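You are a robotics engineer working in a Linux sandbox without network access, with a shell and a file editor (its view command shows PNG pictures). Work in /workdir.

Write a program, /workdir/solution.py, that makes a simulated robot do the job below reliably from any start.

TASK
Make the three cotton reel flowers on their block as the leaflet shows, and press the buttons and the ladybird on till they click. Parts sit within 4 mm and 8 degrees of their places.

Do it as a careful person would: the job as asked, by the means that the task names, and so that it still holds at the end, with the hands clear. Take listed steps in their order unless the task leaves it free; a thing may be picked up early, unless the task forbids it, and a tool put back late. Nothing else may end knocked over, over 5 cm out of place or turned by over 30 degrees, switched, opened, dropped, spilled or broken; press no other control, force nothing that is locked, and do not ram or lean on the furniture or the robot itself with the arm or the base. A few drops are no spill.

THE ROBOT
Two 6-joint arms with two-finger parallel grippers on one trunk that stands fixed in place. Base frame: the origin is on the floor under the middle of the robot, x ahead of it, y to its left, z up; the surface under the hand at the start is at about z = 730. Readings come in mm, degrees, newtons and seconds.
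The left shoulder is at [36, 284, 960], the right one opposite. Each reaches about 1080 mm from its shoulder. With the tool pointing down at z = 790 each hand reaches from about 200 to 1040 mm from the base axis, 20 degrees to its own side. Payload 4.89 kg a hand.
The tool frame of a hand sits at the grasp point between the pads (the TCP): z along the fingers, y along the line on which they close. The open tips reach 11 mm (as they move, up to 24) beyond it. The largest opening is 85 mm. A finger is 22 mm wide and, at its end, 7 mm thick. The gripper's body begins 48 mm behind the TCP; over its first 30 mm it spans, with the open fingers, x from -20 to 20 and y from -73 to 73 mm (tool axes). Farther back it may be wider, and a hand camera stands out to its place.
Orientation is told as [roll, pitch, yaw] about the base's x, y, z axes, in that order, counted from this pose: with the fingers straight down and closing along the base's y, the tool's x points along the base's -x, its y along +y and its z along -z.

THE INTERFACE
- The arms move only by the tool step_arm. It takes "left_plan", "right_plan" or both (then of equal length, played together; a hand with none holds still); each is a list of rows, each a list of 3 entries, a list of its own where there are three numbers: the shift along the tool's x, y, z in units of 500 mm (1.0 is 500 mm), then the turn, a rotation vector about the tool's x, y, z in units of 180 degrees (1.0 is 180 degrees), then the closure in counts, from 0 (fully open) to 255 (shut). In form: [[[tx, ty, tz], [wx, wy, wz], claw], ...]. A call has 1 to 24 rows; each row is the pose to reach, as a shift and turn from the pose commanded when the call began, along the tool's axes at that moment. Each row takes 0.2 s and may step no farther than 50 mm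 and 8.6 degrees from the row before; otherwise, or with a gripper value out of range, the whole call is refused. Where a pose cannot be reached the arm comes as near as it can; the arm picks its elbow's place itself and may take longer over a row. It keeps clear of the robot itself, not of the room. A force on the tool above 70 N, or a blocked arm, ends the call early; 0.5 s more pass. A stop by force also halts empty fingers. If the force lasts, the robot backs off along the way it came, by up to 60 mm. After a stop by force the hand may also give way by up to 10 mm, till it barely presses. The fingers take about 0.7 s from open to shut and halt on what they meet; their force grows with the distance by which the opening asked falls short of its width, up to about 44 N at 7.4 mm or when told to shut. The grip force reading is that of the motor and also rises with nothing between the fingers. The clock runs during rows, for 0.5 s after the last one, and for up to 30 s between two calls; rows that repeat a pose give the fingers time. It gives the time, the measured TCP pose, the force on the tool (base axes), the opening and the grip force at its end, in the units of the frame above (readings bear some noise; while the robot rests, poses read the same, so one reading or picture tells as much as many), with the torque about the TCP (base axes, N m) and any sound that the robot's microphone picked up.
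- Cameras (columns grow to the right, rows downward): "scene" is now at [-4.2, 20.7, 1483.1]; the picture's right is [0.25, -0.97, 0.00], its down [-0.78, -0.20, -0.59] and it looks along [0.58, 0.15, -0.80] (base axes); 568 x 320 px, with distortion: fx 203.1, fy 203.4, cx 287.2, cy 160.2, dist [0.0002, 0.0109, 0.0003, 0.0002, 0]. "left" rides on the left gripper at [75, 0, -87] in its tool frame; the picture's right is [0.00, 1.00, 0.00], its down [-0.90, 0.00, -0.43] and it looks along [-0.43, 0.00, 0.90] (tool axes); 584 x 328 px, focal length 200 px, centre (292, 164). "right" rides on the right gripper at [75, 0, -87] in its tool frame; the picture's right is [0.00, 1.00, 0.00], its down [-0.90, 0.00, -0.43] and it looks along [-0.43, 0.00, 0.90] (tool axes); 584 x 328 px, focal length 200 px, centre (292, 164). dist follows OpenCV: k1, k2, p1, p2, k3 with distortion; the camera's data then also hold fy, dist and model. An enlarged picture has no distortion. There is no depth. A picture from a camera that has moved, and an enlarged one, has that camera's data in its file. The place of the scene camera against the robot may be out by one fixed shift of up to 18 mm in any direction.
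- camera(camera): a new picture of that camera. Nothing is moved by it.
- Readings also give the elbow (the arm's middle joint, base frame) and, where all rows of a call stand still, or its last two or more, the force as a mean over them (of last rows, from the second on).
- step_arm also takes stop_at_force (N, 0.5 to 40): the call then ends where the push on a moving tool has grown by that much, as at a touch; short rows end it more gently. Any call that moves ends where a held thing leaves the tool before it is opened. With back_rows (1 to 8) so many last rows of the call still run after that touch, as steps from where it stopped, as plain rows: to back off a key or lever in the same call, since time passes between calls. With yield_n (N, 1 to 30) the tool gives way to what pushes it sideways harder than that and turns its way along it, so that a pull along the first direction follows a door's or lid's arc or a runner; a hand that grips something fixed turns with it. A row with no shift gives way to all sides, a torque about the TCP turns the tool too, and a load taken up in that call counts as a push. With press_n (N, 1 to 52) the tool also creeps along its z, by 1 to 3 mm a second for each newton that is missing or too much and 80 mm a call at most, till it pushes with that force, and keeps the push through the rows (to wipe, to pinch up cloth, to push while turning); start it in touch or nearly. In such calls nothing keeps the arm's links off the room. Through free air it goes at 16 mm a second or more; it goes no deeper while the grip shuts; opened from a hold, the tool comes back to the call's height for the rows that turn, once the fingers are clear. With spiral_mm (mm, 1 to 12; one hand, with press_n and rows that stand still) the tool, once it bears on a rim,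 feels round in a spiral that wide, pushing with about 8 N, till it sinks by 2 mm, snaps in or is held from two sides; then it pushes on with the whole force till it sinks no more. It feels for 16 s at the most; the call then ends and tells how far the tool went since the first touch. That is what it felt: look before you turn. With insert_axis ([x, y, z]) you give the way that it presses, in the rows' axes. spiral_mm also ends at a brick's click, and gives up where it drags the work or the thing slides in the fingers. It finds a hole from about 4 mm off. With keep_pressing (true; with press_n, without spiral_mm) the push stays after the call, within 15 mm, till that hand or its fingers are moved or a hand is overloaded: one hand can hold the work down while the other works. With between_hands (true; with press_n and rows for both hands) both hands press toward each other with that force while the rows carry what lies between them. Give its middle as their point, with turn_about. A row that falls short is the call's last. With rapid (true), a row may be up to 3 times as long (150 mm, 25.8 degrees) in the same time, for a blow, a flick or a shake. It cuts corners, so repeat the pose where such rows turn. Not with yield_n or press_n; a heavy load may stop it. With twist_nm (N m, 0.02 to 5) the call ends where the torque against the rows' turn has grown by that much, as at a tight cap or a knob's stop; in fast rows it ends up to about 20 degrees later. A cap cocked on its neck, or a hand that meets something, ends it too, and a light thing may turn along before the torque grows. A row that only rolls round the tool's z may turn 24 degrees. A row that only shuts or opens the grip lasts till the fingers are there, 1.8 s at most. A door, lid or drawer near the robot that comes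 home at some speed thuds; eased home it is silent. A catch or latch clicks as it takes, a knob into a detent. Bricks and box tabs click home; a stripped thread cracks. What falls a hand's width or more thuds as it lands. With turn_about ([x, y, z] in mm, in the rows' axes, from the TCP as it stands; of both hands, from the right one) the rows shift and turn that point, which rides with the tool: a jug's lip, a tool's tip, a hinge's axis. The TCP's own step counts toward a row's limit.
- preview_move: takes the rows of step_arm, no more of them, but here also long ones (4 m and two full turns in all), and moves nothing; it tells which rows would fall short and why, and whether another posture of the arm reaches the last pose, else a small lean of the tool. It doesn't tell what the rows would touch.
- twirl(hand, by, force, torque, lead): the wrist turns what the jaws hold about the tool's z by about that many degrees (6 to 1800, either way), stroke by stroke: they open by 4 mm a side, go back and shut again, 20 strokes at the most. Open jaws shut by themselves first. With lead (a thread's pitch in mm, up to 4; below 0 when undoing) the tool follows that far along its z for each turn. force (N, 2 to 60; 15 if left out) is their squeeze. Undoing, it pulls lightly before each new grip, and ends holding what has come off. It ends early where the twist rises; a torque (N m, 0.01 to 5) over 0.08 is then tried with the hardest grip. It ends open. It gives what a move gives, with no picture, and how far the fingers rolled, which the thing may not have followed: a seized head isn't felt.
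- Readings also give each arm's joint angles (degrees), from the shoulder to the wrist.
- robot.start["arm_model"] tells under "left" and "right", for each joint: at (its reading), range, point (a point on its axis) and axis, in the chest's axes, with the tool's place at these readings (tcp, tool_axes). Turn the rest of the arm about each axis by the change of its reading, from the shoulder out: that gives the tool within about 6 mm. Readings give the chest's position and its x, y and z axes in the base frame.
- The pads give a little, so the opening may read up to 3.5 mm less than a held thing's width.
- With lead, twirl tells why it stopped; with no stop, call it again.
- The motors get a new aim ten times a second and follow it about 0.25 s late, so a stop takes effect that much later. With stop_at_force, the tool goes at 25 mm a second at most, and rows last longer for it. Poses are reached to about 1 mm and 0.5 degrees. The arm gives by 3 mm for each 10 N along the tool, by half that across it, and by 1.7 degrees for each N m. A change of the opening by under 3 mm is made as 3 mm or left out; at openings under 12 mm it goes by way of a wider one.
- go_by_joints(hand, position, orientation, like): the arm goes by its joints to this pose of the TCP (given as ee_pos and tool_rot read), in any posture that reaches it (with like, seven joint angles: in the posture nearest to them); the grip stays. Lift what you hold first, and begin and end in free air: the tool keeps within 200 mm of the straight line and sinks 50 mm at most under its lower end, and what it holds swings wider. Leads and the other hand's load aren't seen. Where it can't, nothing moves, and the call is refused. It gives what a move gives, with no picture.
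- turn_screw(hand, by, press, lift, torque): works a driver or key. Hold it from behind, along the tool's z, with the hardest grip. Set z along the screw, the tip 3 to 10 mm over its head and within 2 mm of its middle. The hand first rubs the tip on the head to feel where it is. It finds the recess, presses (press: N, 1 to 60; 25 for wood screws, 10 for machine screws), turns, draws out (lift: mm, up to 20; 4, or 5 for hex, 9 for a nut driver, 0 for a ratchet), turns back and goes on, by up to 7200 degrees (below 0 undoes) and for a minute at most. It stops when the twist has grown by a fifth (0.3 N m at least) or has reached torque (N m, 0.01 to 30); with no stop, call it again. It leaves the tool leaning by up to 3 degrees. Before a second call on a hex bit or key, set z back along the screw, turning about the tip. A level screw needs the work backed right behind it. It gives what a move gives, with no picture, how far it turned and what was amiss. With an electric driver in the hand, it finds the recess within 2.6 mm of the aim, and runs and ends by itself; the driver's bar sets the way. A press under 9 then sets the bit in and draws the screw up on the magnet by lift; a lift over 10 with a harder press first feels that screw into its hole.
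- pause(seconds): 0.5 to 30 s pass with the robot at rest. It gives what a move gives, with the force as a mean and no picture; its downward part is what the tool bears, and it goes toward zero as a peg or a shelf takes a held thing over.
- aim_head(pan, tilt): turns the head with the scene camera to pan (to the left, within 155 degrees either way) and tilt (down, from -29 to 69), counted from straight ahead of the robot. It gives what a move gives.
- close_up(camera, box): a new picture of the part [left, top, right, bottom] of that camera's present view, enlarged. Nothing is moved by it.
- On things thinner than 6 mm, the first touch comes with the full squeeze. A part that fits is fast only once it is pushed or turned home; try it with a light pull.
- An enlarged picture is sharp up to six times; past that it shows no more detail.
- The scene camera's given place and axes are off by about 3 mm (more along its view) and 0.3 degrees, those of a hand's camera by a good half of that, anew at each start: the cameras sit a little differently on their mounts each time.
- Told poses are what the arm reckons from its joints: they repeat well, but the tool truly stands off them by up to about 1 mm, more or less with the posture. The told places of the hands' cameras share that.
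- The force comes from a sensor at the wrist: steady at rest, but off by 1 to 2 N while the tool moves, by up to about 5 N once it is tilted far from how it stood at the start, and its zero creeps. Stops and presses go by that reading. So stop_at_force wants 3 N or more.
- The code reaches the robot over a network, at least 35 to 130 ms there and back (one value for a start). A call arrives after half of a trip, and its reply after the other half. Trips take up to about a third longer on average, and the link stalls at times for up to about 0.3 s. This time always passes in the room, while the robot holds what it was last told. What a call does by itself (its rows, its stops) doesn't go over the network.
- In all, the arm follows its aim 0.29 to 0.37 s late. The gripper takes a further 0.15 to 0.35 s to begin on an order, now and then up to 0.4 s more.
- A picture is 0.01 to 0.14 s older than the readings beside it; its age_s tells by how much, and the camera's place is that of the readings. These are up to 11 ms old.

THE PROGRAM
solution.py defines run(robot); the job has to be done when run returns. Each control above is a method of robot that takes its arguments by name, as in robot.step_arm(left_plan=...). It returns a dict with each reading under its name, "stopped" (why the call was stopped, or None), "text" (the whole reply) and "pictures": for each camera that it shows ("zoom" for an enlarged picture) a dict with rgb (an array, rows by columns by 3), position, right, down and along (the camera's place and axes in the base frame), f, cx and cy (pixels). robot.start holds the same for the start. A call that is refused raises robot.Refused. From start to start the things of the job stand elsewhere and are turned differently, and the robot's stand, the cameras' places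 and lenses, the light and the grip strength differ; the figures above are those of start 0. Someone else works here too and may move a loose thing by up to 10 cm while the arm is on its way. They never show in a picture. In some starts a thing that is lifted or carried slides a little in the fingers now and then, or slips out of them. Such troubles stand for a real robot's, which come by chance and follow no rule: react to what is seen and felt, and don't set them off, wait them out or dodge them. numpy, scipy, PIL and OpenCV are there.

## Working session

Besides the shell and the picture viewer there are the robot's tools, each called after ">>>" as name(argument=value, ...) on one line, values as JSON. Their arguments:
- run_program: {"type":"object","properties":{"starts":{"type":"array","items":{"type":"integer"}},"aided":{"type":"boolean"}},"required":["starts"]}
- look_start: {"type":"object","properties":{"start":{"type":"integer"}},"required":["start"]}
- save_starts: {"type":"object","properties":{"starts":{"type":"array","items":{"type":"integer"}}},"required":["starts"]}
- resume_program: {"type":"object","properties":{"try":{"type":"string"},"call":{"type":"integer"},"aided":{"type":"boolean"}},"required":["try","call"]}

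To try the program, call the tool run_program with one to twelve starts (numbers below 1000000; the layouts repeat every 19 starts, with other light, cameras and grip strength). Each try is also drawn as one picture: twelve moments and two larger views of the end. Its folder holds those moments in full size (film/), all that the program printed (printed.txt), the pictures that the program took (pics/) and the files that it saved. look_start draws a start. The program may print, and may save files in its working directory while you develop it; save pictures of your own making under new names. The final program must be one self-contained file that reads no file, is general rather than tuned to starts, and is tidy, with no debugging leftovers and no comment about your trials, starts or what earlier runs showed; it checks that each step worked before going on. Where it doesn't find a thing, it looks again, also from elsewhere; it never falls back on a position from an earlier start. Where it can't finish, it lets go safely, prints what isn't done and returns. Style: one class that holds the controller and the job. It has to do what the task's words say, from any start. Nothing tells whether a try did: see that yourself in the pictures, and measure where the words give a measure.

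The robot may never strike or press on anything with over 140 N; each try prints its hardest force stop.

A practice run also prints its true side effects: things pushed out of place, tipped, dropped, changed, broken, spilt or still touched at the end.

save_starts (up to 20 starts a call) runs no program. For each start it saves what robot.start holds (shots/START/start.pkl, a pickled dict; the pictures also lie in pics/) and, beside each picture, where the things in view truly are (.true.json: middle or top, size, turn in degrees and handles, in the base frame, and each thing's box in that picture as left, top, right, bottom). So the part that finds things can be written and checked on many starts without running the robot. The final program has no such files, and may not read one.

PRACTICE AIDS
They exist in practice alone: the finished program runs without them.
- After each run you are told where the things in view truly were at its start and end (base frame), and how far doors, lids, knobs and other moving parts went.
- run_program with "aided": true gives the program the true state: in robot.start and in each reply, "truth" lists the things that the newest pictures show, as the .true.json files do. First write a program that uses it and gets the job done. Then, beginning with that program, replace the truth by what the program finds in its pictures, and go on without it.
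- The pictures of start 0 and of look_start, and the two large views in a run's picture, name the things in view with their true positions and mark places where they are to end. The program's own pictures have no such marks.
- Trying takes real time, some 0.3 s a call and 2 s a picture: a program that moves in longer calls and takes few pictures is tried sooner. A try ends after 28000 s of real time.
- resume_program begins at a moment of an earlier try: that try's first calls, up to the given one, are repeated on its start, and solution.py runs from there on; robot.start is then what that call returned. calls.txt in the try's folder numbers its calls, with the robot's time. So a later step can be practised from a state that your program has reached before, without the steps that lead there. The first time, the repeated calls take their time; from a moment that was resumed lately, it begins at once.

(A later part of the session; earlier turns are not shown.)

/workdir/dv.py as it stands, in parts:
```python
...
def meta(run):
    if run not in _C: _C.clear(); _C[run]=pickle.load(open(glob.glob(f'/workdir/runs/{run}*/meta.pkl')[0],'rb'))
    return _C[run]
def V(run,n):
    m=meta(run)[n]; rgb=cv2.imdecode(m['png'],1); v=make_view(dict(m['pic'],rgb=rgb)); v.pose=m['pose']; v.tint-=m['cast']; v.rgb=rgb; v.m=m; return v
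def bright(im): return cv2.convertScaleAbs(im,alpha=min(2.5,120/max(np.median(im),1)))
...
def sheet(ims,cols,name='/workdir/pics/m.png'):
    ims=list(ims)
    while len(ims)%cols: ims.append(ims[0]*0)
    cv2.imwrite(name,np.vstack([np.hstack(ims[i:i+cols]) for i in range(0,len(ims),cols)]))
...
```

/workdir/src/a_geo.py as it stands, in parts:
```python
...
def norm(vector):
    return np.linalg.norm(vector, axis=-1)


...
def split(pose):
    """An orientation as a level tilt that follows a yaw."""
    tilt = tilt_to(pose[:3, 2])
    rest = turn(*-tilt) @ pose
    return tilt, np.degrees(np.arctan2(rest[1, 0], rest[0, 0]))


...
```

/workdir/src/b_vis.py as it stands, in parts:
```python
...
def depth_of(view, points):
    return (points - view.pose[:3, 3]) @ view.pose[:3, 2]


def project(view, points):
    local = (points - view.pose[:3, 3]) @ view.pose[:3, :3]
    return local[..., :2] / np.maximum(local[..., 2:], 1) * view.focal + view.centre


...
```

```bash
cd /workdir && sed -n 817,960p runs/020_start3/log.txt | grep -v "things\|block <P\|> survey\|^ *= " | cut -c1-190
```

```text
> fit button on the orange flower #1057 right
  > locate button on the orange flower #1057 right
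    > examine button [387.6 -72.8 744.7] #1057 right
      - search button [3] [387.6 -72.8 744.7] = (<P [395.8 -76.4 740.3] t91.1 y149.8> 0.75)
  > pick button on the orange flower <T [380.2 -71.7 759.8] t17.1 y-16.6> #1072 right
    ~ refine button [347] by [-0.  -0.1 -0. ] [ 0. -0. -0.] share 0.99 err [-0.2  0.  -0.9] tilt 91.1/90 yaw 0.0
    - feel <T [380.2 -71.8 759.8] t17.1 y-16.6> = 0.53
    - feel <T [380.3 -72.3 794.7] t17.3 y-16.3> 5.00 15.00 = 0.36
  > set_down [6] #1079 right
    PREVIEW right hand would fall short: row 13, 14, 15, 16 (row 13: the arm would meet the other arm; short by 19.0 mm and 10.0 degrees; no clear posture reaches the last pose from here; it
    PREVIEW right hand would fall short: row 18, 19, 20 (row 18: the arm would meet the other arm; short by 24.0 mm and 7.0 degrees; no clear posture reaches the last pose from here; it does
    PREVIEW right hand would fall short: row 14, 15, 16 (row 14: the arm would meet the other arm; short by 6.0 mm and 3.0 degrees; another posture of the arm reaches the last pose)
    PREVIEW right hand would fall short: row 18, 19, 20 (row 18: the arm would meet the other arm; short by 5.0 mm and 2.0 degrees; another posture of the arm reaches the last pose)
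    PREVIEW right hand would fall short: row 13, 14, 15, 16 (row 13: the arm would meet the other arm; short by 9.0 mm and 6.0 degrees; another posture of the arm reaches the last pose)
    PREVIEW right hand would fall short: row 18, 19, 20 (row 18: the arm would meet the other arm; short by 14.0 mm and 5.0 degrees; another posture of the arm reaches the last pose)
    #1091 {'stop_at_force': 5.0} [420.5, 156.7, 751.9] F [-1.2, -3.6, 1.5] op 21.7 stopped in row 8 (right hand): the force on the tool changed by as much as was asked; the  []
    - feel <T [420.3 156.7 739.5] t63.7 y148.6> 3.00 = 12.37
    > let_go 35 #1091 right
      - feel <T [420.5 156.7 786.9] t63.7 y148.6> 5.00 10.00 = 0.33
> fit button on the orange flower #1100 right
  > locate button on the orange flower #1100 right
    > examine button [429.7 148.3 744.7] #1100 right
      - search button [3] [429.7 148.3 744.7] = (<P [434.1 148.6 731.7] t2.4 y3.5> 0.90)
      ~ refine button [352, 353, 354] by [-0.  0.  0.] [ 0.   0.  -0.8] share 0.96 
  > pick button on the orange flower <T [434.1 148.4 757.8] t0.0 y-7.6> #1115 right
    ~ refine button [359] by [-0. -0. -0.] [ 0. -0. -0.] share 1.00 
    - feel <T [434.  148.4 757.8] t0.0 y-7.6> = 0.92
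    - feel <T [434.4 148.  793.6] t0.1 y-7.6> 5.00 15.00 = 0.55
  > insert button on the orange flower #1123 right
    > find_mouth button on the orange flower #1123 right
      !! SLID button on the orange flower tool frame [ 0.8 -0.4  0.8] tilt 180 0 pic 360
      !! SLID button on the orange flower tool frame [ 0.8 -0.4  0.8] tilt 180 0 pic 361
      !! SLID button on the orange flower tool frame [ 0.8 -0.1  1.3] tilt 180 0 pic 362
      !! SLID button on the orange flower tool frame [ 0.8 -0.1  1.3] tilt 180 0 pic 363
      - find_block [2] = True
      > inspect orange flower [2] #1131 right
        ~ refine flower [361, 363] by [1.5 1.  0.2] [ 0.1 -0.  14. ] share 0.01 err [   0.7 -169.6    0.9] tilt 0.1/0 yaw -11.1
        ~ refine flower [361, 363] by [-0.2 -0.3 -0. ] [-0.  -0.  -2.6] share 0.01 err [  -0.9 -170.9    0.6] tilt 0.0/0 yaw 6.7
        ~ refine flower [361, 363] by [0.6 0.  0. ] [ 0.  -0.  -0.5] share 0.00 err [  -0.1 -170.6    0.7] tilt 0.0/0 yaw -8.4
      !! SLID button on the orange flower tool frame [-0.1 -0.8  1.4] tilt 180 0 pic 364
      !! SLID button on the orange flower tool frame [-0.2  0.2  1.4] tilt 180 0 pic 365
      !! SLID button on the orange flower tool frame [-0.  -0.2  1. ] tilt 180 0 pic 366
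      !! SLID button on the orange flower tool frame [-0.  -0.2  1. ] tilt 180 0 pic 367
      - find_block [2] = True
      > inspect orange flower [2] #1139 right
        ~ refine flower [365, 367] by [1.5 1.1 0.2] [ 0.1 -0.  13.8] share 0.01 err [   0.7 -169.4    0.9] tilt 0.1/0 yaw -11.3
        ~ refine flower [365, 367] by [-0.  -0.3 -0. ] [-0.  -0.  -2.6] share 0.01 err [  -0.8 -170.8    0.6] tilt 0.0/0 yaw 6.6
        ~ refine flower [365, 367] by [0.8 0.1 0. ] [ 0. -0.  0.] share 0.01 err [  -0.  -170.5    0.7] tilt 0.0/0 yaw -7.9
      !! SLID button on the orange flower tool frame [ 0.  -0.5  0.9] tilt 180 0 pic 368
      !! SLID button on the orange flower tool frame [ 0.  -0.5  0.9] tilt 180 0 pic 369
      !! SLID button on the orange flower tool frame [ 0.1 -0.6  1.7] tilt 180 0 pic 370
      !! SLID button on the orange flower tool frame [ 0.1 -0.6  1.7] tilt 180 0 pic 371
      - find_block [2] = True
      > inspect orange flower [2] #1147 right
        ~ refine flower [369, 371] by [5.1 1.2 0.5] [ 0.2 -0.1  5.2] share 0.00 err [   4.4 -169.4    1.1] tilt 0.2/0 yaw -19.8
        ~ refine flower [369, 371] by [ 0.  -0.2 -0. ] [-0.  -0.  -1.7] share 0.01 err [  -0.7 -170.9    0.6] tilt 0.0/0 yaw 7.7
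        ~ refine flower [369, 371] by [2.1 0.8 0. ] [ 0.  -0.  -4.3] share 0.01 err [   1.4 -169.9    0.7] tilt 0.0/0 yaw -12.1
> recover #1147 right
  > set_down [7] #1147 right
    #1156 {'stop_at_force': 5.0} [438.6, -20.5, 766.3] F [0.5, 0.4, 0.8] op 21.7 stopped in row 8 (right hand): the force on the tool changed by as much as was asked; the  []
    - feel <T [438.3 -20.9 747.6] t0.5 y35.0> 3.00 = 18.75
    > let_go 35 #1156 right
      - feel <T [438.7 -20.4 801.3] t0.5 y35.0> 5.00 10.00 = 0.22
> check orange flower #1164 right
  > measure orange flower #1164 right
    > inspect orange flower [2] #1170 left
      ~ refine flower [376, 377] by [-0.3 -0.2 -0.3] [ 0.   0.2 -0.7] share 0.92 err [0.1 1.6 0.4] tilt 0.2/0 yaw -0.1
      ~ refine flower [376, 377] by [-0.3 -0.2 -0.3] [-0.   0.3 16.5] share 0.92 err [0.1 1.6 0.4] tilt 0.3/0 yaw -0.1
      ~ refine flower [376, 377] by [-0.3 -0.2 -0.3] [  0.1   0.2 -17.8] share 0.92 err [0.1 1.6 0.4] tilt 0.2/0 yaw -0.1
> fit button on the orange flower #1170 left
  > locate button on the orange flower #1170 left
    > examine button [437.5 -19.5 744.7] #1170 left
      - search button [3] [437.5 -19.5 744.7] = (<P [438.4 -20.  740.4] t2.3 y-3.2> 0.83)
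      ~ refine button [378, 379, 380] by [ 0.  0. -0.] [ 0.  -0.   1.9] share 0.95 err [0.4 0.8 2.6] tilt 0.0/180 yaw 0.0
  > pick button on the orange flower <T [438.4 -20.2 766.4] t0.0 y-42.3> #1185 left
    ~ refine button [385] by [ 0. -0.  0.] [-0. -0.  0.] share 0.98 err [0.4 0.8 2.6] tilt 0.0/180 yaw 0.0
    - feel <T [438.4 -20.2 766.4] t0.0 y-42.3> = 0.47
    - feel <T [438.2 -19.8 801.6] t0.1 y-42.6> 5.00 15.00 = 0.82
  > insert button on the orange flower #1192 left
    > find_mouth button on the orange flower #1192 left
      !! SLID button on the orange flower tool frame [-0.2 -0.5  1.7] tilt 180 0 pic 386
      !! SLID button on the orange flower tool frame [-0.2 -0.5  1.7] tilt 180 0 pic 387
      !! SLID button on the orange flower tool frame [-0.  -0.7  2.1] tilt 180 0 pic 388
      !! SLID button on the orange flower tool frame [-0.  -0.7  2.1] tilt 180 0 pic 389
      - find_block [2] = True
      > inspect orange flower [2] #1200 left
        ~ refine flower [387, 389] by [ 0.2 -0.1 -0.5] [ 0.   0.2 -0.7] share 0.89 err [0.2 1.6 0.1] tilt 0.2/0 yaw -0.0
        ~ refine flower [387, 389] by [ 0.2 -0.2 -0.5] [ 0.   0.2 16.4] share 0.90 err [0.2 1.6 0.1] tilt 0.2/0 yaw -0.0
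        ~ refine flower [387, 389] by [ 0.2 -0.1 -0.5] [  0.1   0.2 -17.9] share 0.89 err [0.2 1.6 0.1] tilt 0.2/0 yaw -0.0
    > check_grip #1203 left
      !! SLID button on the orange flower tool frame [-0.3 -0.2  1.8] tilt 180 0 pic 390
      ~ refine button [390] by [0.1 0.1 0. ] [-0.1 -0.1  0. ] share 0.76 err [-0.2  0.3  1.8] tilt 0.1/180 yaw 0.0
      ~ refine button [390] by [0.  0.1 0.1] [-0.7 -0.8  0. ] share 0.76 err [-0.3  0.3  1.9] tilt 0.9/180 yaw 0.0
    > lower button on the orange flower <P [536.  282.7 876.7] t0.0 y44.4> [536.2 282.6 883.1] #1204 left
      #1210 {'stop_at_force': 4.0} [536.6, 282.8, 911.4] F [-0.7, -0.5, 1.3] op 22.0 stopped in row 4 (left hand): the force on the tool changed by as much as was asked; the c []
      - feel <T [535.7 282.7 905.7] t0.1 y3.1> 1.50 4.00 = 5.80
    > find_mouth button on the orange flower #1211 left
      !! SLID button on the orange flower tool frame [ 0.3 -0.8  2.3] tilt 180 0 pic 391
      !! SLID button on the orange flower tool frame [ 0.3 -0.8  2.3] tilt 180 0 pic 392
      !! SLID button on the orange flower tool frame [ 0.4 -0.3  1.9] tilt 180 0 pic 393
      !! SLID button on the orange flower tool frame [ 0.4 -0.3  1.9] tilt 180 0 pic 394
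      - find_block [2] = True
      > inspect orange flower [2] #1219 left
        ~ refine flower [392, 394] by [ 0.4  0.4 -0.6] [ 0.1  0.4 -0.8] share 0.91 err [0.6 1.2 0.1] tilt 0.4/0 yaw -0.1
        ~ refine flower [392, 394] by [ 0.4  0.4 -0.6] [ 0.1  0.4 16.3] share 0.91 err [0.6 1.2 0.1] tilt 0.4/0 yaw -0.1
        ~ refine flower [392, 394] by [ 0.4  0.4 -0.6] [  0.2   0.4 -17.9] share 0.91 err [0.6 1.2 0.1] tilt 0.5/0 yaw -0.1
    > check_grip #1222 left
      !! SLID button on the orange flower tool frame [-0.5 -0.4  2. ] tilt 180 0 pic 395
      ~ refine button [395] by [0. 0. 0.] [-0. -0.  0.] share 0.79 err [-0.5  0.4  2. ] tilt 0.1/180 yaw 0.0
      ~ refine button [395] by [-0.   0.   0.1] [-0.7 -0.8  0. ] share 0.76 err [-0.6  0.4  2.1] tilt 1.0/180 yaw 0.0
```

```bash
cd /workdir && cat > /tmp/a.py <<'E'
exec(open('/workdir/dv.py').read().split("if __name__")[0])
run='020_start3'
M=meta(run)
for m in M[335:360]: print(m['n'],m['stack'][-2:],m['cam'],end='; ')
ims=[]
for n in (340,341,342,352,353,354,378,379,380):
    v=V(run,n); t=[t for t in v.m['truth'] if 'button' in t['name']]
    t=min(t,key=lambda t:norm(np.array(t['centre'])-v.m['point'])) if t and v.m['point'] is not None else None
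    print(n,t)
    c=project(v,np.array(t['centre'])); r=22*v.focal/depth_of(v,np.array(t['centre'])); k=130/r
    ims.append(bright(cv2.warpAffine(v.rgb[...,::-1].copy(),np.array([[k,0,130-k*c[0]],[0,k,130-k*c[1]]]),(260,260),flags=cv2.INTER_CUBIC)))
sheet(ims,3)
E
python3 /tmp/a.py | cut -c1-600
```

```text
335 ['insert', 'find_mouth'] right; 336 ['insert', 'find_mouth'] right; 337 ['insert', 'check_grip'] right; 338 ['check', 'measure'] right; 339 ['check', 'measure'] right; 340 ['locate', 'examine'] right; 341 ['locate', 'examine'] right; 342 ['locate', 'examine'] right; 343 ['locate', 'survey'] scene; 344 ['locate', 'survey'] scene; 345 ['locate', 'survey'] scene; 346 ['locate', 'survey'] scene; 347 ['fit', 'pick'] right; 348 ['fit', 'survey'] scene; 349 ['fit', 'survey'] scene; 350 ['fit', 'survey'] scene; 351 ['fit', 'survey'] scene; 352 ['locate', 'examine'] right; 353 ['locate', 'examine']
341 {'name': 'yellow button', 'centre': [391.0, -75.0, 741.0], 'size': [22.0, 22.0, 11.0], 'yaw': -106.0, 'tilt': 90, 'foot_top_z': [726.0, 756.0]}
342 {'name': 'yellow button', 'centre': [391.0, -75.0, 741.0], 'size': [22.0, 22.0, 11.0], 'yaw': -106.0, 'tilt': 90, 'foot_top_z': [726.0, 756.0]}
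352 NoneTraceback (most recent call last):
  File "/tmp/a.py", line 10, in <module>
    c=project(v,np.array(t['centre'])); r=22*v.focal/depth_of(v,np.array(t['centre'])); k=130/r
                         ~^^^^^^^^^^
TypeError: 'NoneType' object is not subscriptable
```

```bash
cd /workdir && cat > /tmp/a.py <<'E'
exec(open('/workdir/dv.py').read().split("if __name__")[0])
run='020_start3'
M=meta(run)
ims=[]
for n,p in [(n,(391,-75,741)) for n in (340,341,342)]+[(n,(434,148.6,735)) for n in (352,353,354)]+[(n,(438,-20,743)) for n in (378,379,380)]:
    v=V(run,n); t=[t for t in v.m['truth'] if 'button' in t['name']]
    if n in(342,354,380): print(n,t)
    p=np.array(p,float)
    c=project(v,p); r=22*v.focal/depth_of(v,p); k=130/r
    ims.append(bright(cv2.warpAffine(v.rgb[...,::-1].copy(),np.array([[k,0,130-k*c[0]],[0,k,130-k*c[1]]]),(260,260),flags=cv2.INTER_CUBIC)))
sheet(ims,3)
E
python3 /tmp/a.py | cut -c1-600
```

```text
342 [{'name': 'yellow button', 'centre': [557.0, 204.0, 910.0], 'size': [22.0, 22.0, 11.0], 'yaw': -78.0, 'tilt': 0, 'foot_top_z': [904.0, 915.0]}, {'name': 'yellow button', 'centre': [577.0, 124.0, 855.0], 'size': [22.0, 22.0, 11.0], 'yaw': -123.0, 'tilt': 0, 'foot_top_z': [849.0, 860.0]}, {'name': 'yellow button', 'centre': [391.0, -75.0, 741.0], 'size': [22.0, 22.0, 11.0], 'yaw': -106.0, 'tilt': 90, 'foot_top_z': [726.0, 756.0]}]
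354 []
380 [{'name': 'yellow button', 'centre': [557.0, 204.0, 910.0], 'size': [22.0, 22.0, 11.0], 'yaw': -78.0, 'tilt': 0, 'foot_top_z': [904.0, 915.0]}, {'name': 'yellow button', 'centre': [577.0, 124.0, 855.0], 'size': [22.0, 22.0, 11.0], 'yaw': -123.0, 'tilt': 0, 'foot_top_z': [849.0, 860.0]}, {'name': 'yellow button', 'centre': [438.0, -21.0, 743.0], 'size': [22.0, 22.0, 11.0], 'yaw': 135.0, 'tilt': 180, 'foot_top_z': [738.0, 749.0]}]
```

View /workdir/pics/m.png

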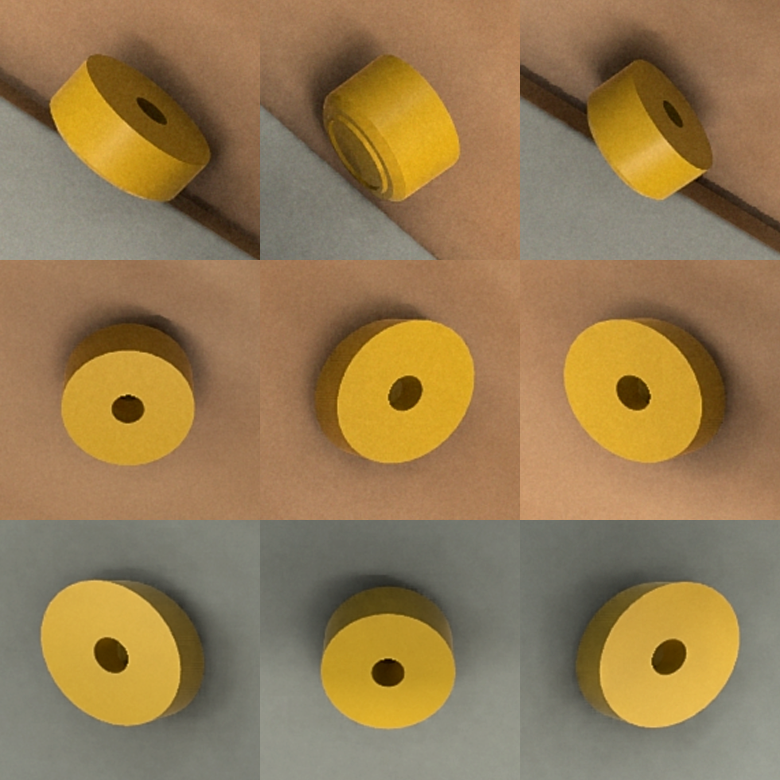

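```bash
cd /workdir && for r in runs/017_* runs/020_*; do echo "== $r"; grep -h "!! SLID\|left the tool\|!! MOVED" $r/log.txt | python3 -c "
import sys,re
last=None
for l in sys.stdin:
    l=l.strip()
    m=re.match(r'!! SLID (.*) tool frame \[(.*)\] tilt (\d+) (\d+) pic (\d+)',l)
    if m:
        v=[float(x) for x in m[2].split()]; n=sum(x*x for x in v)**.5; dt=abs(int(m[3])-int(m[4])); dt=min(dt,abs(180-dt))
        if (n>2.0 or dt>3) and not (last and last[0]==m[1] and sum((a-b)**2 for a,b in zip(v,last[1]))<2.5):
            print('  ',m[1],v,m[3],m[4],m[5]); last=(m[1],v)
    else: print('  ',l[:130])
" | head -14; done; cat runs/020_start14/printed.txt | head; cat runs/020_start8/printed.txt | sort | uniq -c
```

```text
== runs/017_start0
   short stem [0.4, 0.2, -5.5] 0 0 37
   !! MOVED purple cotton reel [362. 501. 758.] [382. 445. 758.] 0
== runs/017_start1
   #462 {} [625.4, -65.5, 880.6] F [1.1, -1.1, -0.9] op 0.0 stopped in row 7 (right hand): the held thing left the tool; ['heard: thu
   !! MOVED pink tin flower [ 635. -229.  742.] [ 665. -149.  736.] 0
   #488 {} [569.8, 247.4, 927.0] F [0.9, 0.1, 0.0] op 0.0 stopped in row 16 (right hand): the held thing left the tool ['heard: thud'
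   !! MOVED pink tin flower [ 665. -149.  736.] [580. 213. 736.] 0
   button on the pink flower [-0.4, 0.3, -2.9] 1 0 167
== runs/017_start3
   ladybird [-0.6, -2.3, 0.6] 1 0 31
== runs/017_start4
   ladybird [1.1, 0.3, -0.6] 14 0 28
   #128 {} [394.1, 189.7, 847.8] F [-0.1, -0.8, -0.1] op 0.0 stopped in row 4 (right hand): the held thing left the tool; []
   !! MOVED flower block [407. 111. 751.] [404. 124. 751.] 0
   !! MOVED wooden ladybird [400. 158. 774.] [401. 172. 774.] 0
   !! MOVED flower block [404. 124. 751.] [388. 211. 784.] 27
   ladybird [1.2, -0.3, 3.0] 27 0 53
   !! MOVED flower block [388. 211. 784.] [498. 111. 783.] 25
   #169 {} [458.4, 70.0, 941.2] F [0.4, -0.2, 0.0] op 0.0 stopped in row 4 (right hand): the held thing left the tool; []
   !! MOVED flower block [498. 111. 783.] [492. 107. 751.] 0
   !! MOVED flower block [492. 107. 751.] [494. 210. 784.] 28
   #207 {} [584.3, 135.2, 841.8] F [0.0, -0.2, 0.2] op 0.0 stopped in row 5 (right hand): the held thing left the tool; []
   !! MOVED flower block [494. 210. 784.] [546. 146. 751.] 0
   !! MOVED flower leaflet [686. 100. 863.] [693.  99. 863.] 0
   #252 {} [623.3, 106.9, 879.5] F [0.3, -0.3, 0.2] op 0.0 stopped in row 5 (right hand): the held thing left the tool; []
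== runs/020_start11
== runs/020_start13
== runs/020_start14
   #392 {} [356.6, 344.6, 982.4] F [1.2, 2.5, 0.6] op 0.0 stopped in row 14 (left hand): the held thing left the tool; the commanded 
   !! MOVED orange cotton reel [309. 497. 758.] [489. 337. 753.] 90
   orange flower [0.8, 1.9, -0.1] 0 0 174
   orange flower [0.8, 1.7, -2.7] 1 0 191
   orange flower [1.9, 0.5, -1.6] 0 0 215
== runs/020_start16
   long stem [2.1, 0.1, 0.2] 2 0 72
   !! MOVED pink cotton reel [538. 666. 745.] [540. 676. 745.] 90
   !! MOVED long green stem [787. 622. 738.] [809. 642. 738.] 94
   !! MOVED purple cotton reel [632. 578. 758.] [655. 604. 758.] 0
   !! MOVED medium green stem [687. 537. 814.] [713. 569. 815.] 0
   !! MOVED orange cotton reel [645. 524. 758.] [671. 551. 758.] 0
== runs/020_start2
   long stem [3.9, -0.6, -1.2] 2 0 61
== runs/020_start3
   long stem [-0.4, -1.4, 1.4] 0 0 63
   pink flower [2.0, -0.6, -0.5] 0 0 138
   #756 {} [439.7, -139.1, 861.8] F [-1.7, 1.1, 0.2] op 0.0 stopped in row 9 (right hand): the held thing left the tool; the commande
   button on the purple flower [0.6, 0.4, -3.3] 0 0 265
   button on the orange flower [-0.0, -0.7, 2.1] 180 0 388
   button on the orange flower [-0.2, 0.9, 1.9] 180 0 575
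   button on the orange flower [-0.1, -0.8, 2.7] 180 0 584
== runs/020_start4
   long stem [5.4, 0.3, -0.5] 4 0 76
== runs/020_start8
   !! MOVED flower block [496. 138. 751.] [546. 181. 751.] 0
   long stem [3.6, -0.1, -1.2] 3 1 64
   long stem [-4.7, -0.2, 1.3] 108 73 170
orange reel: it slipped out of the fingers
orange flower: it has slid in the fingers
orange flower: it has slid in the fingers
All three flowers and the ladybird are in place.
      1 Not done: long stem, medium stem, pink reel, purple reel, orange reel, pink flower, purple flower, orange flower, button on the pink flower, button on the purple flower, button on the orange flower
      1 long stem: it did not go on
      7 long stem: it has been moved
      1 long stem: no hand can look at it
      2 long stem: no hand can take it
```

```bash
cd /workdir && for s in 11 13 2 4 8 14 3; do echo "== $s"; awk '/^> fit ladybird/{c++} /^> check lady/{d++} c>=1&&d<2&&!/short stem/{print} /short stem/{exit}' runs/020_start$s/log.txt | grep "pick\|lower\|#.*{\|feel <\|refine ladybird" | tail -n +3 | sed 's/stopped in row.*asked; the c//; s/ *//' | cut -c1-150 | head -16; done
```

```text
== 11
~ refine ladybird [30] by [-0.1 -0.1 -0. ] [-0. -0.  0.] share 0.97 err [-0.3  0.6  0.7] tilt 0.0/0 yaw -0.6
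- feel <T [ 386.7 -177.8  756.4] t0.0 y47.5> = 1.02
- feel <T [ 386.8 -178.1  790.5] t0.1 y47.6> 5.00 15.00 = 0.41
~ refine ladybird [33] by [ 0.5 -0.3 -0.1] [ 0.1 -0.1 -3.3] share 0.39 err [-1.2  0.6 -0.4] tilt 0.3/0 yaw 3.2
~ refine ladybird [33] by [ 1.2 -1.3 -0.5] [-1.1  1.  -5.5] share 0.84 err [-0.5 -0.3 -0.7] tilt 1.5/0 yaw 1.0
#92 {'stop_at_force': 5.0} [465.5, 279.2, 755.2] F [0.2, 0.0, 0.3] op 24.9 stopped in row 9 (right hand): the force on the tool changed by as much as 
- feel <T [465.7 279.1 746. ] t1.5 y52.7> 3.00 = 9.23
- feel <T [465.5 279.2 790.2] t1.5 y52.7> 5.00 10.00 = 0.30
~ refine ladybird [38, 39, 40] by [0.  0.  0.1] [-0.   0.   0.1] share 0.91 err [0.2 0.1 0.4] tilt 0.0/0 yaw -0.2
> pick ladybird <T [464.1 277.7 756.1] t0.0 y54.6> #118 right
~ refine ladybird [45] by [-0.  0. -0.] [-0. -0.  0.] share 0.91 err [0.1 0.1 0.4] tilt 0.0/0 yaw -0.2
- feel <T [464.1 277.7 756.1] t0.0 y54.6> = 0.54
- feel <T [464.7 277.3 791.6] t0.2 y54.8> 5.00 15.00 = 0.75
~ refine ladybird [48] by [ 0.3  0.3 -0. ] [-0.1  0.1  0.3] share 0.81 err [-0.9 -0.5 -0.5] tilt 0.3/0 yaw 0.4
~ refine ladybird [48] by [ 0.3  0.3 -0.1] [-1.3  0.9 -0.2] share 0.83 err [-0.9 -0.5 -0.6] tilt 1.6/0 yaw -0.0
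> lower ladybird <P [566.3 150.9 766.4] t0.0 y-97.7> [566.3 150.9 772.4] #136 right
== 13
- feel <T [ 438.6 -160.6  759.2] t24.6 y-14.9> = 0.77
- feel <T [ 424.  -160.   791.5] t24.8 y-15.2> 5.00 15.00 = 0.83
~ refine ladybird [34] by [-0.  -0.5 -0. ] [0.  0.  1.3] share 0.82 err [-0.6  0.6 -0.4] tilt 0.1/1 yaw -0.4
~ refine ladybird [34] by [-0.3 -0.4 -0.7] [0.5 0.5 1.1] share 0.75 err [-0.9  0.7 -1.1] tilt 0.6/1 yaw -0.5
> lower ladybird <P [616.4  87.  766.3] t0.0 y45.3> [616.4  87.  772.3] #91 right
- feel <T [616.3  86.8 795.1] t0.2 y172.1> 1.50 4.00 = 0.94
- feel <T [616.3  86.8 793.6] t0.2 y172.1> 3.00 = 0.42
#99 {'stop_at_force': 5} [616.4, 86.6, 793.7] F [-0.4, 0.0, 2.5] op 24.8 stopped in row 2 (right hand): the force on the tool changed by as much as wa
- feel <T [616.3  86.8 790.7] t0.2 y172.1> 4.00 5 = 3.04
#100 {'press_n': 10} [616.8, 87.0, 792.3] F [-0.5, 0.0, 7.0] op 23.9  []
#101 {'press_n': 18} [616.9, 87.1, 790.2] F [-3.5, -2.3, 17.0] op 23.9  ['heard: snap']
- feel <T [616.9  87.1 821.3] t0.3 y171.7> 5.00 10.00 = 8.21
~ refine ladybird [35, 36] by [-0.1  0.5  0.4] [-0.   0.  13.4] share 0.78 err [0.5 0.7 0.9] tilt 0.0/0 yaw 0.7
== 2
- feel <T [465.5 -65.3 760. ] t32.3 y90.5> = 0.93
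- feel <T [465.7 -45.8 789.4] t32.1 y90.3> 5.00 15.00 = 0.87
~ refine ladybird [34] by [ 0.  -0.4  0.1] [-0.2  0.   8.9] share 0.69 err [ 0.2 -0.3 -0. ] tilt 0.2/1 yaw -1.6
~ refine ladybird [34] by [ 0.  -0.5  0.2] [-0.9  0.2  9.1] share 0.73 err [ 0.2 -0.3  0.1] tilt 0.9/1 yaw -1.5
> lower ladybird <P [555.   82.5 766.3] t0.0 y33.1> [555.   82.5 772.3] #91 right
- feel <T [554.8  82.1 794.8] t0.2 y-77.9> 1.50 4.00 = 0.44
- feel <T [554.8  82.1 793.3] t0.2 y-77.9> 3.00 = 0.63
#99 {'stop_at_force': 5} [554.7, 82.0, 793.9] F [0.5, -0.9, 2.0] op 23.9 stopped in row 2 (right hand): the force on the tool changed by as much as wa
- feel <T [554.8  82.1 790.4] t0.2 y-77.9> 4.00 5 = 3.54
#100 {'press_n': 10} [554.8, 82.2, 793.5] F [-1.8, -2.7, 10.8] op 23.9  []
#101 {'press_n': 18} [554.9, 82.2, 789.9] F [-2.4, -3.5, 15.8] op 23.9  ['heard: snap']
- feel <T [554.9  82.2 820.9] t0.4 y-77.9> 5.00 10.00 = 8.11
~ refine ladybird [35, 36] by [-0.1  0.1  0.5] [-0.2 -0.2  1.9] share 0.69 err [-0.3  0.5  0. ] tilt 0.3/0 yaw 0.1
== 4
- feel <T [470.6 -63.1 759.8] t35.6 y103.9> = 0.56
- feel <T [471.  -42.5 788.8] t35.5 y104.0> 5.00 15.00 = 0.40
~ refine ladybird [34] by [ 0.3 -0.2  0.1] [ -0.1   0.1 -11. ] share 0.51 err [ 0.2 -0.4 -0.1] tilt 0.4/0 yaw 1.6
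~ refine ladybird [34] by [ 0.6 -0.3  0.2] [ -1.    0.9 -11.3] share 0.60 err [ 0.4 -0.5 -0. ] tilt 1.6/0 yaw 1.3
#96 {'stop_at_force': 5.0} [482.7, 228.9, 757.6] F [0.0, 0.0, 0.6] op 24.4 stopped in row 9 (right hand): the force on the tool changed by as much as 
- feel <T [482.9 228.9 748.1] t0.2 y57.7> 3.00 = 9.47
- feel <T [482.7 228.9 792.7] t0.2 y57.7> 5.00 10.00 = 0.22
~ refine ladybird [39, 40, 41] by [0. 0. 0.] [-0.   0.  -0.1] share 0.84 err [-0.4 -0.2  1.4] tilt 0.0/0 yaw -0.9
> pick ladybird <T [482.5 228.4 757.1] t0.0 y69.3> #121 right
~ refine ladybird [46] by [0.1 0.  0. ] [-0.  0.  0.] share 0.91 err [-0.3 -0.1  1.4] tilt 0.0/0 yaw -0.8
- feel <T [482.6 228.5 757.1] t0.0 y69.3> = 0.47
- feel <T [482.9 228.5 791.8] t0.1 y69.3> 5.00 15.00 = 0.28
~ refine ladybird [49] by [ 0.1 -0.3 -0. ] [-0.1  0.   0.5] share 0.60 err [-0.2 -0.   1.1] tilt 0.1/0 yaw -1.3
~ refine ladybird [49] by [ 0.6 -0.2 -0.7] [-1.   0.3  0.9] share 0.58 err [0.3 0.1 0.5] tilt 1.0/0 yaw -0.8
> lower ladybird <P [399.4 156.3 766.2] t0.0 y129.5> [399.4 156.3 772.2] #139 right
- feel <T [399.5 156.4 794.3] t0.2 y21.2> 1.50 4.00 = 0.20
== 8
> pick ladybird <T [402.  -49.7 764.3] t0.0 y35.1> #73 right
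~ refine ladybird [31] by [-0.  0. -0.] [-0.  0.  0.] share 0.96 err [-0.2  0.5  0.6] tilt 0.0/0 yaw 0.2
- feel <T [402.  -49.7 764.3] t0.0 y35.1> = 0.44
- feel <T [402.3 -49.9 799.6] t0.3 y35.1> 5.00 15.00 = 0.30
~ refine ladybird [34] by [ 0.3  0.  -0. ] [-0.1  0.   0.3] share 0.74 err [-0.2  0.4  0.1] tilt 0.1/0 yaw 0.2
~ refine ladybird [34] by [ 0.3  0.3 -0.5] [-1.1  0.4  0.3] share 0.78 err [-0.2  0.7 -0.3] tilt 1.2/0 yaw 0.2
> lower ladybird <P [499.6 174.7 765.8] t0.0 y-141.2> [499.6 174.7 771.8] #90 right
#96 {'stop_at_force': 4.0} [499.4, 175.0, 797.5] F [0.6, -1.0, -0.3] op 24.0 stopped in row 5 (right hand): the force on the tool changed by as much a
- feel <T [499.6 174.9 794.4] t0.2 y107.4> 1.50 4.00 = 3.06
~ refine ladybird [37] by [ 0.  0. -0.] [-0.1  0.   0.3] share 0.75 err [0.1 0.3 0.5] tilt 0.1/0 yaw -0.0
~ refine ladybird [37] by [ 0.   0.3 -0.5] [-1.1  0.4  0.2] share 0.78 err [0.1 0.6 0. ] tilt 1.0/0 yaw -0.1
> lower ladybird <P [499.5 174.7 765.8] t0.0 y-141.3> [499.5 174.7 771.8] #107 right
#113 {'stop_at_force': 4.0} [499.0, 175.4, 798.1] F [0.3, -0.8, 0.2] op 24.0 stopped in row 5 (right hand): the force on the tool changed by as much a
- feel <T [499.4 175.  794.5] t0.2 y107.0> 1.50 4.00 = 3.69
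> lower ladybird <P [499.5 174.7 765.8] t0.0 y-141.3> [499.1 176.  771.8] #114 right
#120 {'stop_at_force': 4.0} [499.2, 176.4, 799.1] F [0.2, -0.3, 1.0] op 24.0 stopped in row 5 (right hand): the force on the tool changed by as much a
== 14
~ refine ladybird [31] by [ 0.1 -0.   0. ] [-0. -0. -0.] share 0.97 err [ 0.5 -0.7  0.6] tilt 0.0/0 yaw 0.9
- feel <T [542.4 -44.3 764.3] t0.0 y-65.7> = 1.31
- feel <T [542.7 -44.6 800.5] t0.2 y-65.7> 5.00 15.00 = 0.66
~ refine ladybird [34] by [-0.  -0.2 -0. ] [-0.   0.  -0.1] share 0.75 err [ 0.2  0.1 -0.4] tilt 0.1/0 yaw 0.3
~ refine ladybird [34] by [-0.  -0.2 -0.1] [-0.8 -0.2 -0.1] share 0.78 err [ 0.2  0.1 -0.5] tilt 0.8/0 yaw 0.3
> lower ladybird <P [359.9 184.7 766.1] t0.0 y-160.4> [359.9 184.7 772.1] #91 right
- feel <T [359.6 185.1 795.7] t0.2 y130.1> 1.50 4.00 = 0.60
- feel <T [359.6 185.1 794.3] t0.2 y130.1> 3.00 = 0.39
#99 {'stop_at_force': 5} [359.3, 184.7, 793.5] F [0.5, -0.2, 0.4] op 23.9 stopped in row 2 (right hand): the force on the tool changed by as much as w
- feel <T [359.6 185.1 791.3] t0.2 y130.1> 4.00 5 = 2.24
- feel <T [359.3 184.8 824.6] t0.0 y130.0> 5.00 10.00 = 0.42
~ refine ladybird [35, 36] by [-0.3 -0.3  0.3] [ 0.   0.  -0.5] share 0.73 err [ 0.1 -0.3 -0.3] tilt 0.0/0 yaw 0.1
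== 3
- feel <T [633.3  36.6 759.4] t28.0 y-88.9> = 0.42
- feel <T [633.1  53.2 790.2] t28.2 y-89.1> 5.00 15.00 = 0.95
~ refine ladybird [33] by [-1.1 -0.5  0. ] [0.  0.1 0.1] share 0.72 err [-0.3  0.2  0.3] tilt 0.2/0 yaw -0.8
~ refine ladybird [33] by [-1.1 -0.5  0.3] [-0.1  1.6  0.5] share 0.76 err [-0.4  0.2  0.5] tilt 1.3/0 yaw -0.4
> lower ladybird <P [569.7 248.7 766.7] t0.0 y104.2> [569.7 248.7 772.7] #87 left
#93 {'stop_at_force': 4.0} [570.9, 249.3, 797.8] F [-0.4, 0.3, 0.4] op 28.1  []
- feel <T [570.9 249.5 795. ] t0.2 y-71.1> 1.50 4.00 = 2.86
~ refine ladybird [36] by [-0.1 -0.1  0. ] [-0.   0.1  0.6] share 0.76 err [ 0.4 -0.1  0.7] tilt 0.1/0 yaw -0.2
~ refine ladybird [36] by [-0.1 -0.1  0.1] [-0.1  1.   0.5] share 0.75 err [ 0.4 -0.   0.8] tilt 1.1/0 yaw -0.3
> lower ladybird <P [569.7 248.8 766.7] t0.0 y104.2> [569.7 248.8 772.7] #104 left
#106 {'stop_at_force': 4.0} [571.0, 249.5, 797.5] F [-0.4, -0.1, 0.2] op 28.1  []
- feel <T [571.1 249.7 794.9] t0.2 y-71.6> 1.50 4.00 = 2.56
> lower ladybird <P [569.7 248.8 766.7] t0.0 y104.2> [570.1 247.6 772.7] #107 left
#113 {'stop_at_force': 4.0} [571.8, 248.0, 798.9] F [-0.6, 0.1, 0.7] op 28.1  []
- feel <T [571.5 248.4 794.9] t0.2 y-71.6> 1.50 4.00 = 3.99
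> lower ladybird <P [569.7 248.8 766.7] t0.0 y104.2> [569.3 250.  772.7] #114 left
```

```bash
cd /workdir && grep -l spiral *.py src/*.py src_v1/*.py; grep -l spiral runs/*/calls.txt | head; ls runs; for s in 8 3; do awk '/^> fit ladybird/{c++} c>=1{print} /^> check lady/{exit}' runs/020_start$s/log.txt | grep "lower\|#.*{\|True\|False" | sed 's/stopped in row.*asked; the c//; s/ *//' | cut -c1-120 | tail -12; done
```

```text
002_start0
003_start0
004_start0
005_start0
006_start0
007_start0
007_start1
007_start4
007_start6
008_start0
009_start3
010_start0
011_start19
011_start20
011_start21
011_start22
011_start23
011_start24
011_start25
011_start26
011_start27
011_start28
012_start26
013_start0
014_start0
015_start0
016_start0
017_start0
017_start1
017_start3
017_start4
018_start3
019_start1
020_start11
020_start13
020_start14
020_start16
020_start2
020_start3
020_start4
020_start8
- find_block [2] = True
> lower ladybird <P [499.5 174.7 765.8] t0.0 y-141.3> [499.5 174.7 771.8] #107 right
#113 {'stop_at_force': 4.0} [499.0, 175.4, 798.1] F [0.3, -0.8, 0.2] op 24.0 stopped in row 5 (right hand): the force on
= False
> lower ladybird <P [499.5 174.7 765.8] t0.0 y-141.3> [499.1 176.  771.8] #114 right
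#120 {'stop_at_force': 4.0} [499.2, 176.4, 799.1] F [0.2, -0.3, 1.0] op 24.0 stopped in row 5 (right hand): the force on
= False
> lower ladybird <P [499.5 174.7 765.8] t0.0 y-141.3> [499.9 173.5 771.8] #121 right
#127 {'stop_at_force': 5} [499.6, 174.7, 793.8] F [0.7, 0.0, 1.1] op 24.0 stopped in row 2 (right hand): the force on th
= True
#128 {'press_n': 10} [499.6, 174.9, 793.5] F [-1.8, -2.4, 10.7] op 24.0  []
#129 {'press_n': 18} [499.4, 174.8, 792.5] F [-3.0, -4.1, 17.2] op 24.0  ['heard: snap']
#106 {'stop_at_force': 4.0} [571.0, 249.5, 797.5] F [-0.4, -0.1, 0.2] op 28.1  []
= False
> lower ladybird <P [569.7 248.8 766.7] t0.0 y104.2> [570.1 247.6 772.7] #107 left
#113 {'stop_at_force': 4.0} [571.8, 248.0, 798.9] F [-0.6, 0.1, 0.7] op 28.1  []
= False
> lower ladybird <P [569.7 248.8 766.7] t0.0 y104.2> [569.3 250.  772.7] #114 left
#120 {'stop_at_force': 4.0} [570.9, 250.7, 799.0] F [-0.8, 0.0, 1.5] op 28.1  []
= False
- find_block [2] = True
> lower ladybird <P [569.4 248.8 766.7] t0.0 y104.4> [569.4 248.8 772.7] #131 left
#135 {'stop_at_force': 5} [570.4, 249.4, 792.3] F [-0.6, -0.7, 0.9] op 28.1  ['heard: snap']
= True
```

```bash
cd /workdir && sed -n 118,122p runs/020_start8/calls.txt | cut -c1-150; grep -n "lower\|= False\|= True" runs/020_start14/log.txt | grep -B1 -A0 "= False" | grep lower | cut -c1-130; cat > /tmp/sp.py <<'E'
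import numpy as np
def run(robot):
    s=robot.start
    h=min(('left','right'),key=lambda h:s[h+'_ee_pos'][2])
    print(s[h+'_ee_pos'],s[h+'_opening'],s['clock'])
    r=robot.step_arm(**{h+'_plan':[[[0,0,0],[0,0,0],255]]*2},press_n=5,spiral_mm=4)
    print(r['text'][:330].replace('\n',' | ')); print(r[h+'_ee_pos'],r[h+'_contact_force'],r[h+'_opening'],r['stopped'],r['clock'])
    print([l for l in r['text'].split('\n') if ':' not in l[:24] or 'heard' in l])
    r=robot.camera(camera=h)
    print([(t['name'],t['centre'],t['yaw'],t['tilt']) for t in r['truth'] if 'lady' in t['name'] or 'block' in t['name'] or 'stem' in t['name']])
E
cp solution.py /tmp/sol_keep.py; cp /tmp/sp.py solution.py
```

```text
118 134.9 s step_arm
119 136.1 s step_arm
120 137.7 s step_arm
121 139.1 s step_arm
122 140.3 s step_arm
75:    > lower short stem <P [484.1 203.3 742.1] t0.0 y-55.4> [484.1 203.3 766.1] #141 left
339:    > find_mouth pink flower #475 right
512:    > lower orange flower <P [329.1 148.  864.1] t0.0 y-5.7> [329.4 148.2 882.7] #689 right
```

>>> resume_program(try="020_start8", call=120, aided=true)

```text
start 8: the program ran to its end; ended at 142 s after 2 calls; force stops 0; side effects: rf bug is still touched; picture: runs/021_start8/film.png
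truly, at the start (base frame, mm): flower block middle [496.0, 138.0, 751.0], turned -141.0 degrees; short green stem middle [634.0, 372.0, 801.0], turned 90.0 degrees; pink cotton reel middle [424.0, 547.0, 754.0], turned 49.0 degrees; pink tin flower middle [622.0, -227.0, 744.0], turned 10.0 degrees; long green stem middle [635.0, 488.0, 828.0], turned 90.0 degrees; purple cotton reel middle [572.0, 512.0, 758.0], turned -110.0 degrees; purple tin flower middle [527.0, -144.0, 744.0], turned 32.0 degrees; medium green stem middle [635.0, 430.0, 814.0], turned 90.0 degrees; orange cotton reel middle [382.0, 364.0, 754.0], turned 156.0 degrees; orange tin flower middle [545.0, -57.0, 744.0], turned 88.0 degrees; yellow button middle [486.0, -31.0, 743.0], turned -105.0 degrees; yellow button middle [705.0, -90.0, 735.0], turned -72.0 degrees; yellow button middle [420.0, -226.0, 743.0], turned 100.0 degrees; wooden ladybird middle [403.0, -49.0, 745.0], turned 146.0 degrees; flower leaflet middle [776.0, 150.0, 863.0], turned -90.0 degrees; petal board middle [540.0, -130.0, 734.0], turned -90.0 degrees
truly, at the end (base frame, mm): flower block middle [546.0, 181.0, 751.0], turned -141.0 degrees; short green stem middle [634.0, 372.0, 801.0], turned 90.0 degrees; pink cotton reel middle [424.0, 547.0, 754.0], turned 49.0 degrees; pink tin flower middle [622.0, -227.0, 744.0], turned 10.0 degrees; long green stem middle [635.0, 488.0, 828.0], turned 90.0 degrees; purple cotton reel middle [572.0, 512.0, 758.0], turned -110.0 degrees; purple tin flower middle [527.0, -144.0, 744.0], turned 32.0 degrees; medium green stem middle [635.0, 430.0, 814.0], turned 90.0 degrees; orange cotton reel middle [382.0, 364.0, 754.0], turned 156.0 degrees; orange tin flower middle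 [545.0, -57.0, 744.0], turned 88.0 degrees; yellow button middle [486.0, -31.0, 743.0], turned -105.0 degrees; yellow button middle [705.0, -90.0, 735.0], turned -72.0 degrees; wooden ladybird middle [499.0, 175.0, 775.0], turned -142.0 degrees; flower leaflet middle [776.0, 150.0, 863.0], turned -90.0 degrees; stem board middle [540.0, 430.0, 747.0], turned -90.0 degrees; petal board middle [540.0, -130.0, 734.0], turned -90.0 degrees
[499.3, 176.3, 799.1] 24.0 137.7
clock: 141.8 | left_ee_pos: [301.2, 291.1, 1399.5] | left_tool_rot: [-0.4, 0.4, 0.0] | left_contact_force: [0.1, 0.0, 0.6] | left_mean force: [-0.03, 0.17, 0.39] | left_wrist_torque: [-0.02, 0.02, -0.02] | left_opening: 85.1 | left_gripper_force: 0.1 | left_joint angles: [-1.7, -18.6, 0.0, 63.2, 44.2, 89.6, -1.7] | left_elbow: [-75.9, 409.0, 1362
[499.7, 174.6, 793.9] [-0.3, -0.1, 0.8] 24.0 stopped in row 2 (right hand): it sank and bears again, or is held from two sides; the commanded pose is now the measured one 141.8
["right joints allow a turn about the tool's z of: [230.0, -110.0]", 'the right tool went since the first touch: [0.4, -1.8, -5.2]', 'stopped in row 2 (right hand): it sank and bears again, or is held from two sides; the commanded pose is now the measured one']
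[('flower block', [546.0, 181.0, 751.0], -141.0, 0), ('short green stem', [634.0, 372.0, 801.0], 90.0, 0), ('long green stem', [635.0, 488.0, 828.0], 90.0, 0), ('medium green stem', [635.0, 430.0, 814.0], 90.0, 0), ('wooden ladybird', [499.0, 175.0, 775.0], -142.0, 1), ('stem board', [540.0, 430.0, 747.0], -90.0, 0)]
```

```bash
cd /workdir && sed -n 510,516p runs/020_start14/log.txt | cut -c1-150; grep -A2 "> lower button\|> lower purple" runs/020_start14/log.txt | cut -c1-150 | head -20; cat > solution.py <<'E'
import numpy as np
def run(robot):
    s=robot.start
    h=min(('left','right'),key=lambda h:s[h+'_ee_pos'][2])
    def show(r): print(r[h+'_ee_pos'],r[h+'_contact_force'],r[h+'_opening'],r['clock'],[l[:150] for l in r['text'].split('\n') if 'touch' in l or 'heard' in l or 'stopped' in l])
    def truth():
        r=robot.camera(camera=h)
        print([(t['name'][:12],t['centre'],t['yaw'],t['tilt']) for t in r['truth'] if t['centre'][2]>800 and 'leaf' not in t['name'] or 'block' in t['name']])
    show(s); truth()
    r=robot.step_arm(**{h+'_plan':[[[0,0,0],[0,0,0],255]]*2},press_n=5,spiral_mm=6)
    show(r); truth()
E
```

```text
      ~ refine flower [212] by [0.1 0.6 0.1] [ 0.1 -0.1  4.9] share 0.28 err [ 1.6 -0.1 -2. ] tilt 0.3/1 yaw 0.2
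      ~ refine flower [212] by [0.6 1.2 0.1] [-0.3  0.3  5.1] share 0.52 err [ 2.2  0.5 -2. ] tilt 0.3/1 yaw 0.5
    > lower orange flower <P [329.1 148.  864.1] t0.0 y-5.7> [329.4 148.2 882.7] #689 right
      #695 {'stop_at_force': 4.0} [327.6, 147.7, 910.8] F [-0.1, -0.2, 1.3] op 14.7 stopped in row 7 (right hand): the force on the tool changed by as
      - feel <T [328.2 147.5 901.4] t0.5 y36.0> 1.50 4.00 = 9.45
      = False
    > find_mouth orange flower #696 right
    > lower purple reel <P [406.7 175.8 766.1] t0.0 y-70.0> [406.3 175.6 910.9] #351 left
      - feel <T [411.4 168.1 932.7] t58.2 y-54.8> 1.50 4.00 = 0.17
      - feel <T [411.8 168.3 912.7] t58.2 y-54.8> 3.00 = 0.34
--
    > lower purple flower <P [406.7 175.8 892.1] t0.0 y64.9> [406.7 176.2 910.3] #537 right
      - feel <T [406.7 175.9 929.6] t0.3 y57.4> 1.50 4.00 = 0.97
      - feel <T [406.6 175.5 925. ] t0.3 y57.4> 3.00 = 0.90
--
    > lower button on the pink flower <P [483.7 204.  849.1] t0.0 y109.9> [483.  204.  855.7] #755 left
      - feel <T [483.1 203.8 877.9] t0.3 y-10.1> 1.50 4.00 = 0.18
      - feel <T [483.8 203.8 876.3] t0.3 y-10.1> 3.00 = 0.71
--
    > lower button on the purple flower <P [406.5 175.9 904.1] t0.0 y-55.0> [406.8 175.7 910.5] #806 right
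      - feel <T [406.4 175.4 932.8] t0.3 y42.3> 1.50 4.00 = 0.69
      - feel <T [406.2 175.5 931.2] t0.3 y42.3> 3.00 = 0.66
--
    > lower button on the orange flower <P [329.5 147.9 876.1] t0.0 y34.9> [329.3 147.6 882.5] #895 right
      - feel <T [329.4 147.9 905.3] t0.2 y45.5> 1.50 4.00 = 0.30
      - feel <T [329.6 148.2 903.6] t0.2 y45.5> 3.00 = 0.86
```

>>> resume_program(try="020_start16", call=220, aided=true)

```text
start 16: the program ran to its end; ended at 279 s after 3 calls; force stops 0; side effects: rf stem b is still touched; picture: runs/022_start16/film.png
truly, at the start (base frame, mm): flower block middle [576.0, 280.0, 751.0], turned -82.0 degrees; short green stem middle [685.0, 472.0, 801.0], turned 90.0 degrees; pink cotton reel middle [538.0, 666.0, 745.0], turned -175.0 degrees; pink tin flower middle [703.0, -135.0, 742.0], turned 32.0 degrees; long green stem middle [685.0, 588.0, 828.0], turned 90.0 degrees; purple cotton reel middle [631.0, 573.0, 758.0], turned 28.0 degrees; purple tin flower middle [800.0, -43.0, 736.0], turned 71.0 degrees; medium green stem middle [685.0, 530.0, 814.0], turned 90.0 degrees; orange cotton reel middle [643.0, 519.0, 758.0], turned -77.0 degrees; orange tin flower middle [675.0, 19.0, 744.0], turned 90.0 degrees; yellow button middle [539.0, 43.0, 743.0], turned -151.0 degrees; yellow button middle [566.0, -59.0, 743.0], turned -152.0 degrees; yellow button middle [474.0, -103.0, 743.0], turned 123.0 degrees; wooden ladybird middle [440.0, 57.0, 742.0], turned -154.0 degrees; flower leaflet middle [826.0, 250.0, 863.0], turned -90.0 degrees; petal board middle [590.0, -30.0, 734.0], turned -90.0 degrees
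truly, at the end (base frame, mm): flower block middle [576.0, 280.0, 751.0], turned -82.0 degrees; short green stem middle [564.0, 361.0, 799.0], turned 55.0 degrees; pink cotton reel middle [538.0, 666.0, 745.0], turned -175.0 degrees; pink tin flower middle [703.0, -135.0, 742.0], turned 32.0 degrees; long green stem middle [577.0, 281.0, 827.0], turned 55.0 degrees; purple cotton reel middle [631.0, 573.0, 758.0], turned 28.0 degrees; purple tin flower middle [800.0, -43.0, 736.0], turned 71.0 degrees; medium green stem middle [685.0, 530.0, 814.0], turned 90.0 degrees; orange cotton reel middle [643.0, 519.0, 758.0], turned -77.0 degrees; orange tin flower middle [675.0, 19.0, 744.0], turned 90.0 degrees; yellow button middle [539.0, 43.0, 743.0], turned -151.0 degrees; yellow button middle [566.0, -59.0, 743.0], turned -152.0 degrees; yellow button middle [474.0, -103.0, 743.0], turned 123.0 degrees; wooden ladybird middle [557.0, 236.0, 774.0], turned -81.0 degrees; flower leaflet middle [826.0, 250.0, 863.0], turned -90.0 degrees; stem board middle [589.0, 530.0, 747.0], turned -90.0 degrees
[578.3, 279.5, 905.0] [0.0, -0.4, 0.5] 8.0 267.2 ["stopped in row 6 (left hand): the force on the tool changed by as much as was asked; the commanded pose now lies on the row's line, as far along as th"]
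[('flower block', [576.0, 280.0, 751.0], -82.0, 0), ('long green s', [576.0, 280.0, 850.0], 53.0, 2), ('medium green', [685.0, 530.0, 814.0], 90.0, 0)]
[579.1, 282.2, 880.7] [-0.2, -0.3, 0.8] 8.0 278.9 ['the left tool went since the first touch: [0.5, 2.8, -24.1]', 'stopped in row 2 (left hand): it sank and bears again, or is held from two sides; the commanded pose is now the measured one']
[('flower block', [576.0, 280.0, 751.0], -82.0, 0), ('long green s', [577.0, 281.0, 827.0], 55.0, 1), ('medium green', [685.0, 530.0, 814.0], 90.0, 0)]
```

```bash
cd /workdir && cat solution.py | head -3
```

```text
import numpy as np
def run(robot):
    s=robot.start
```

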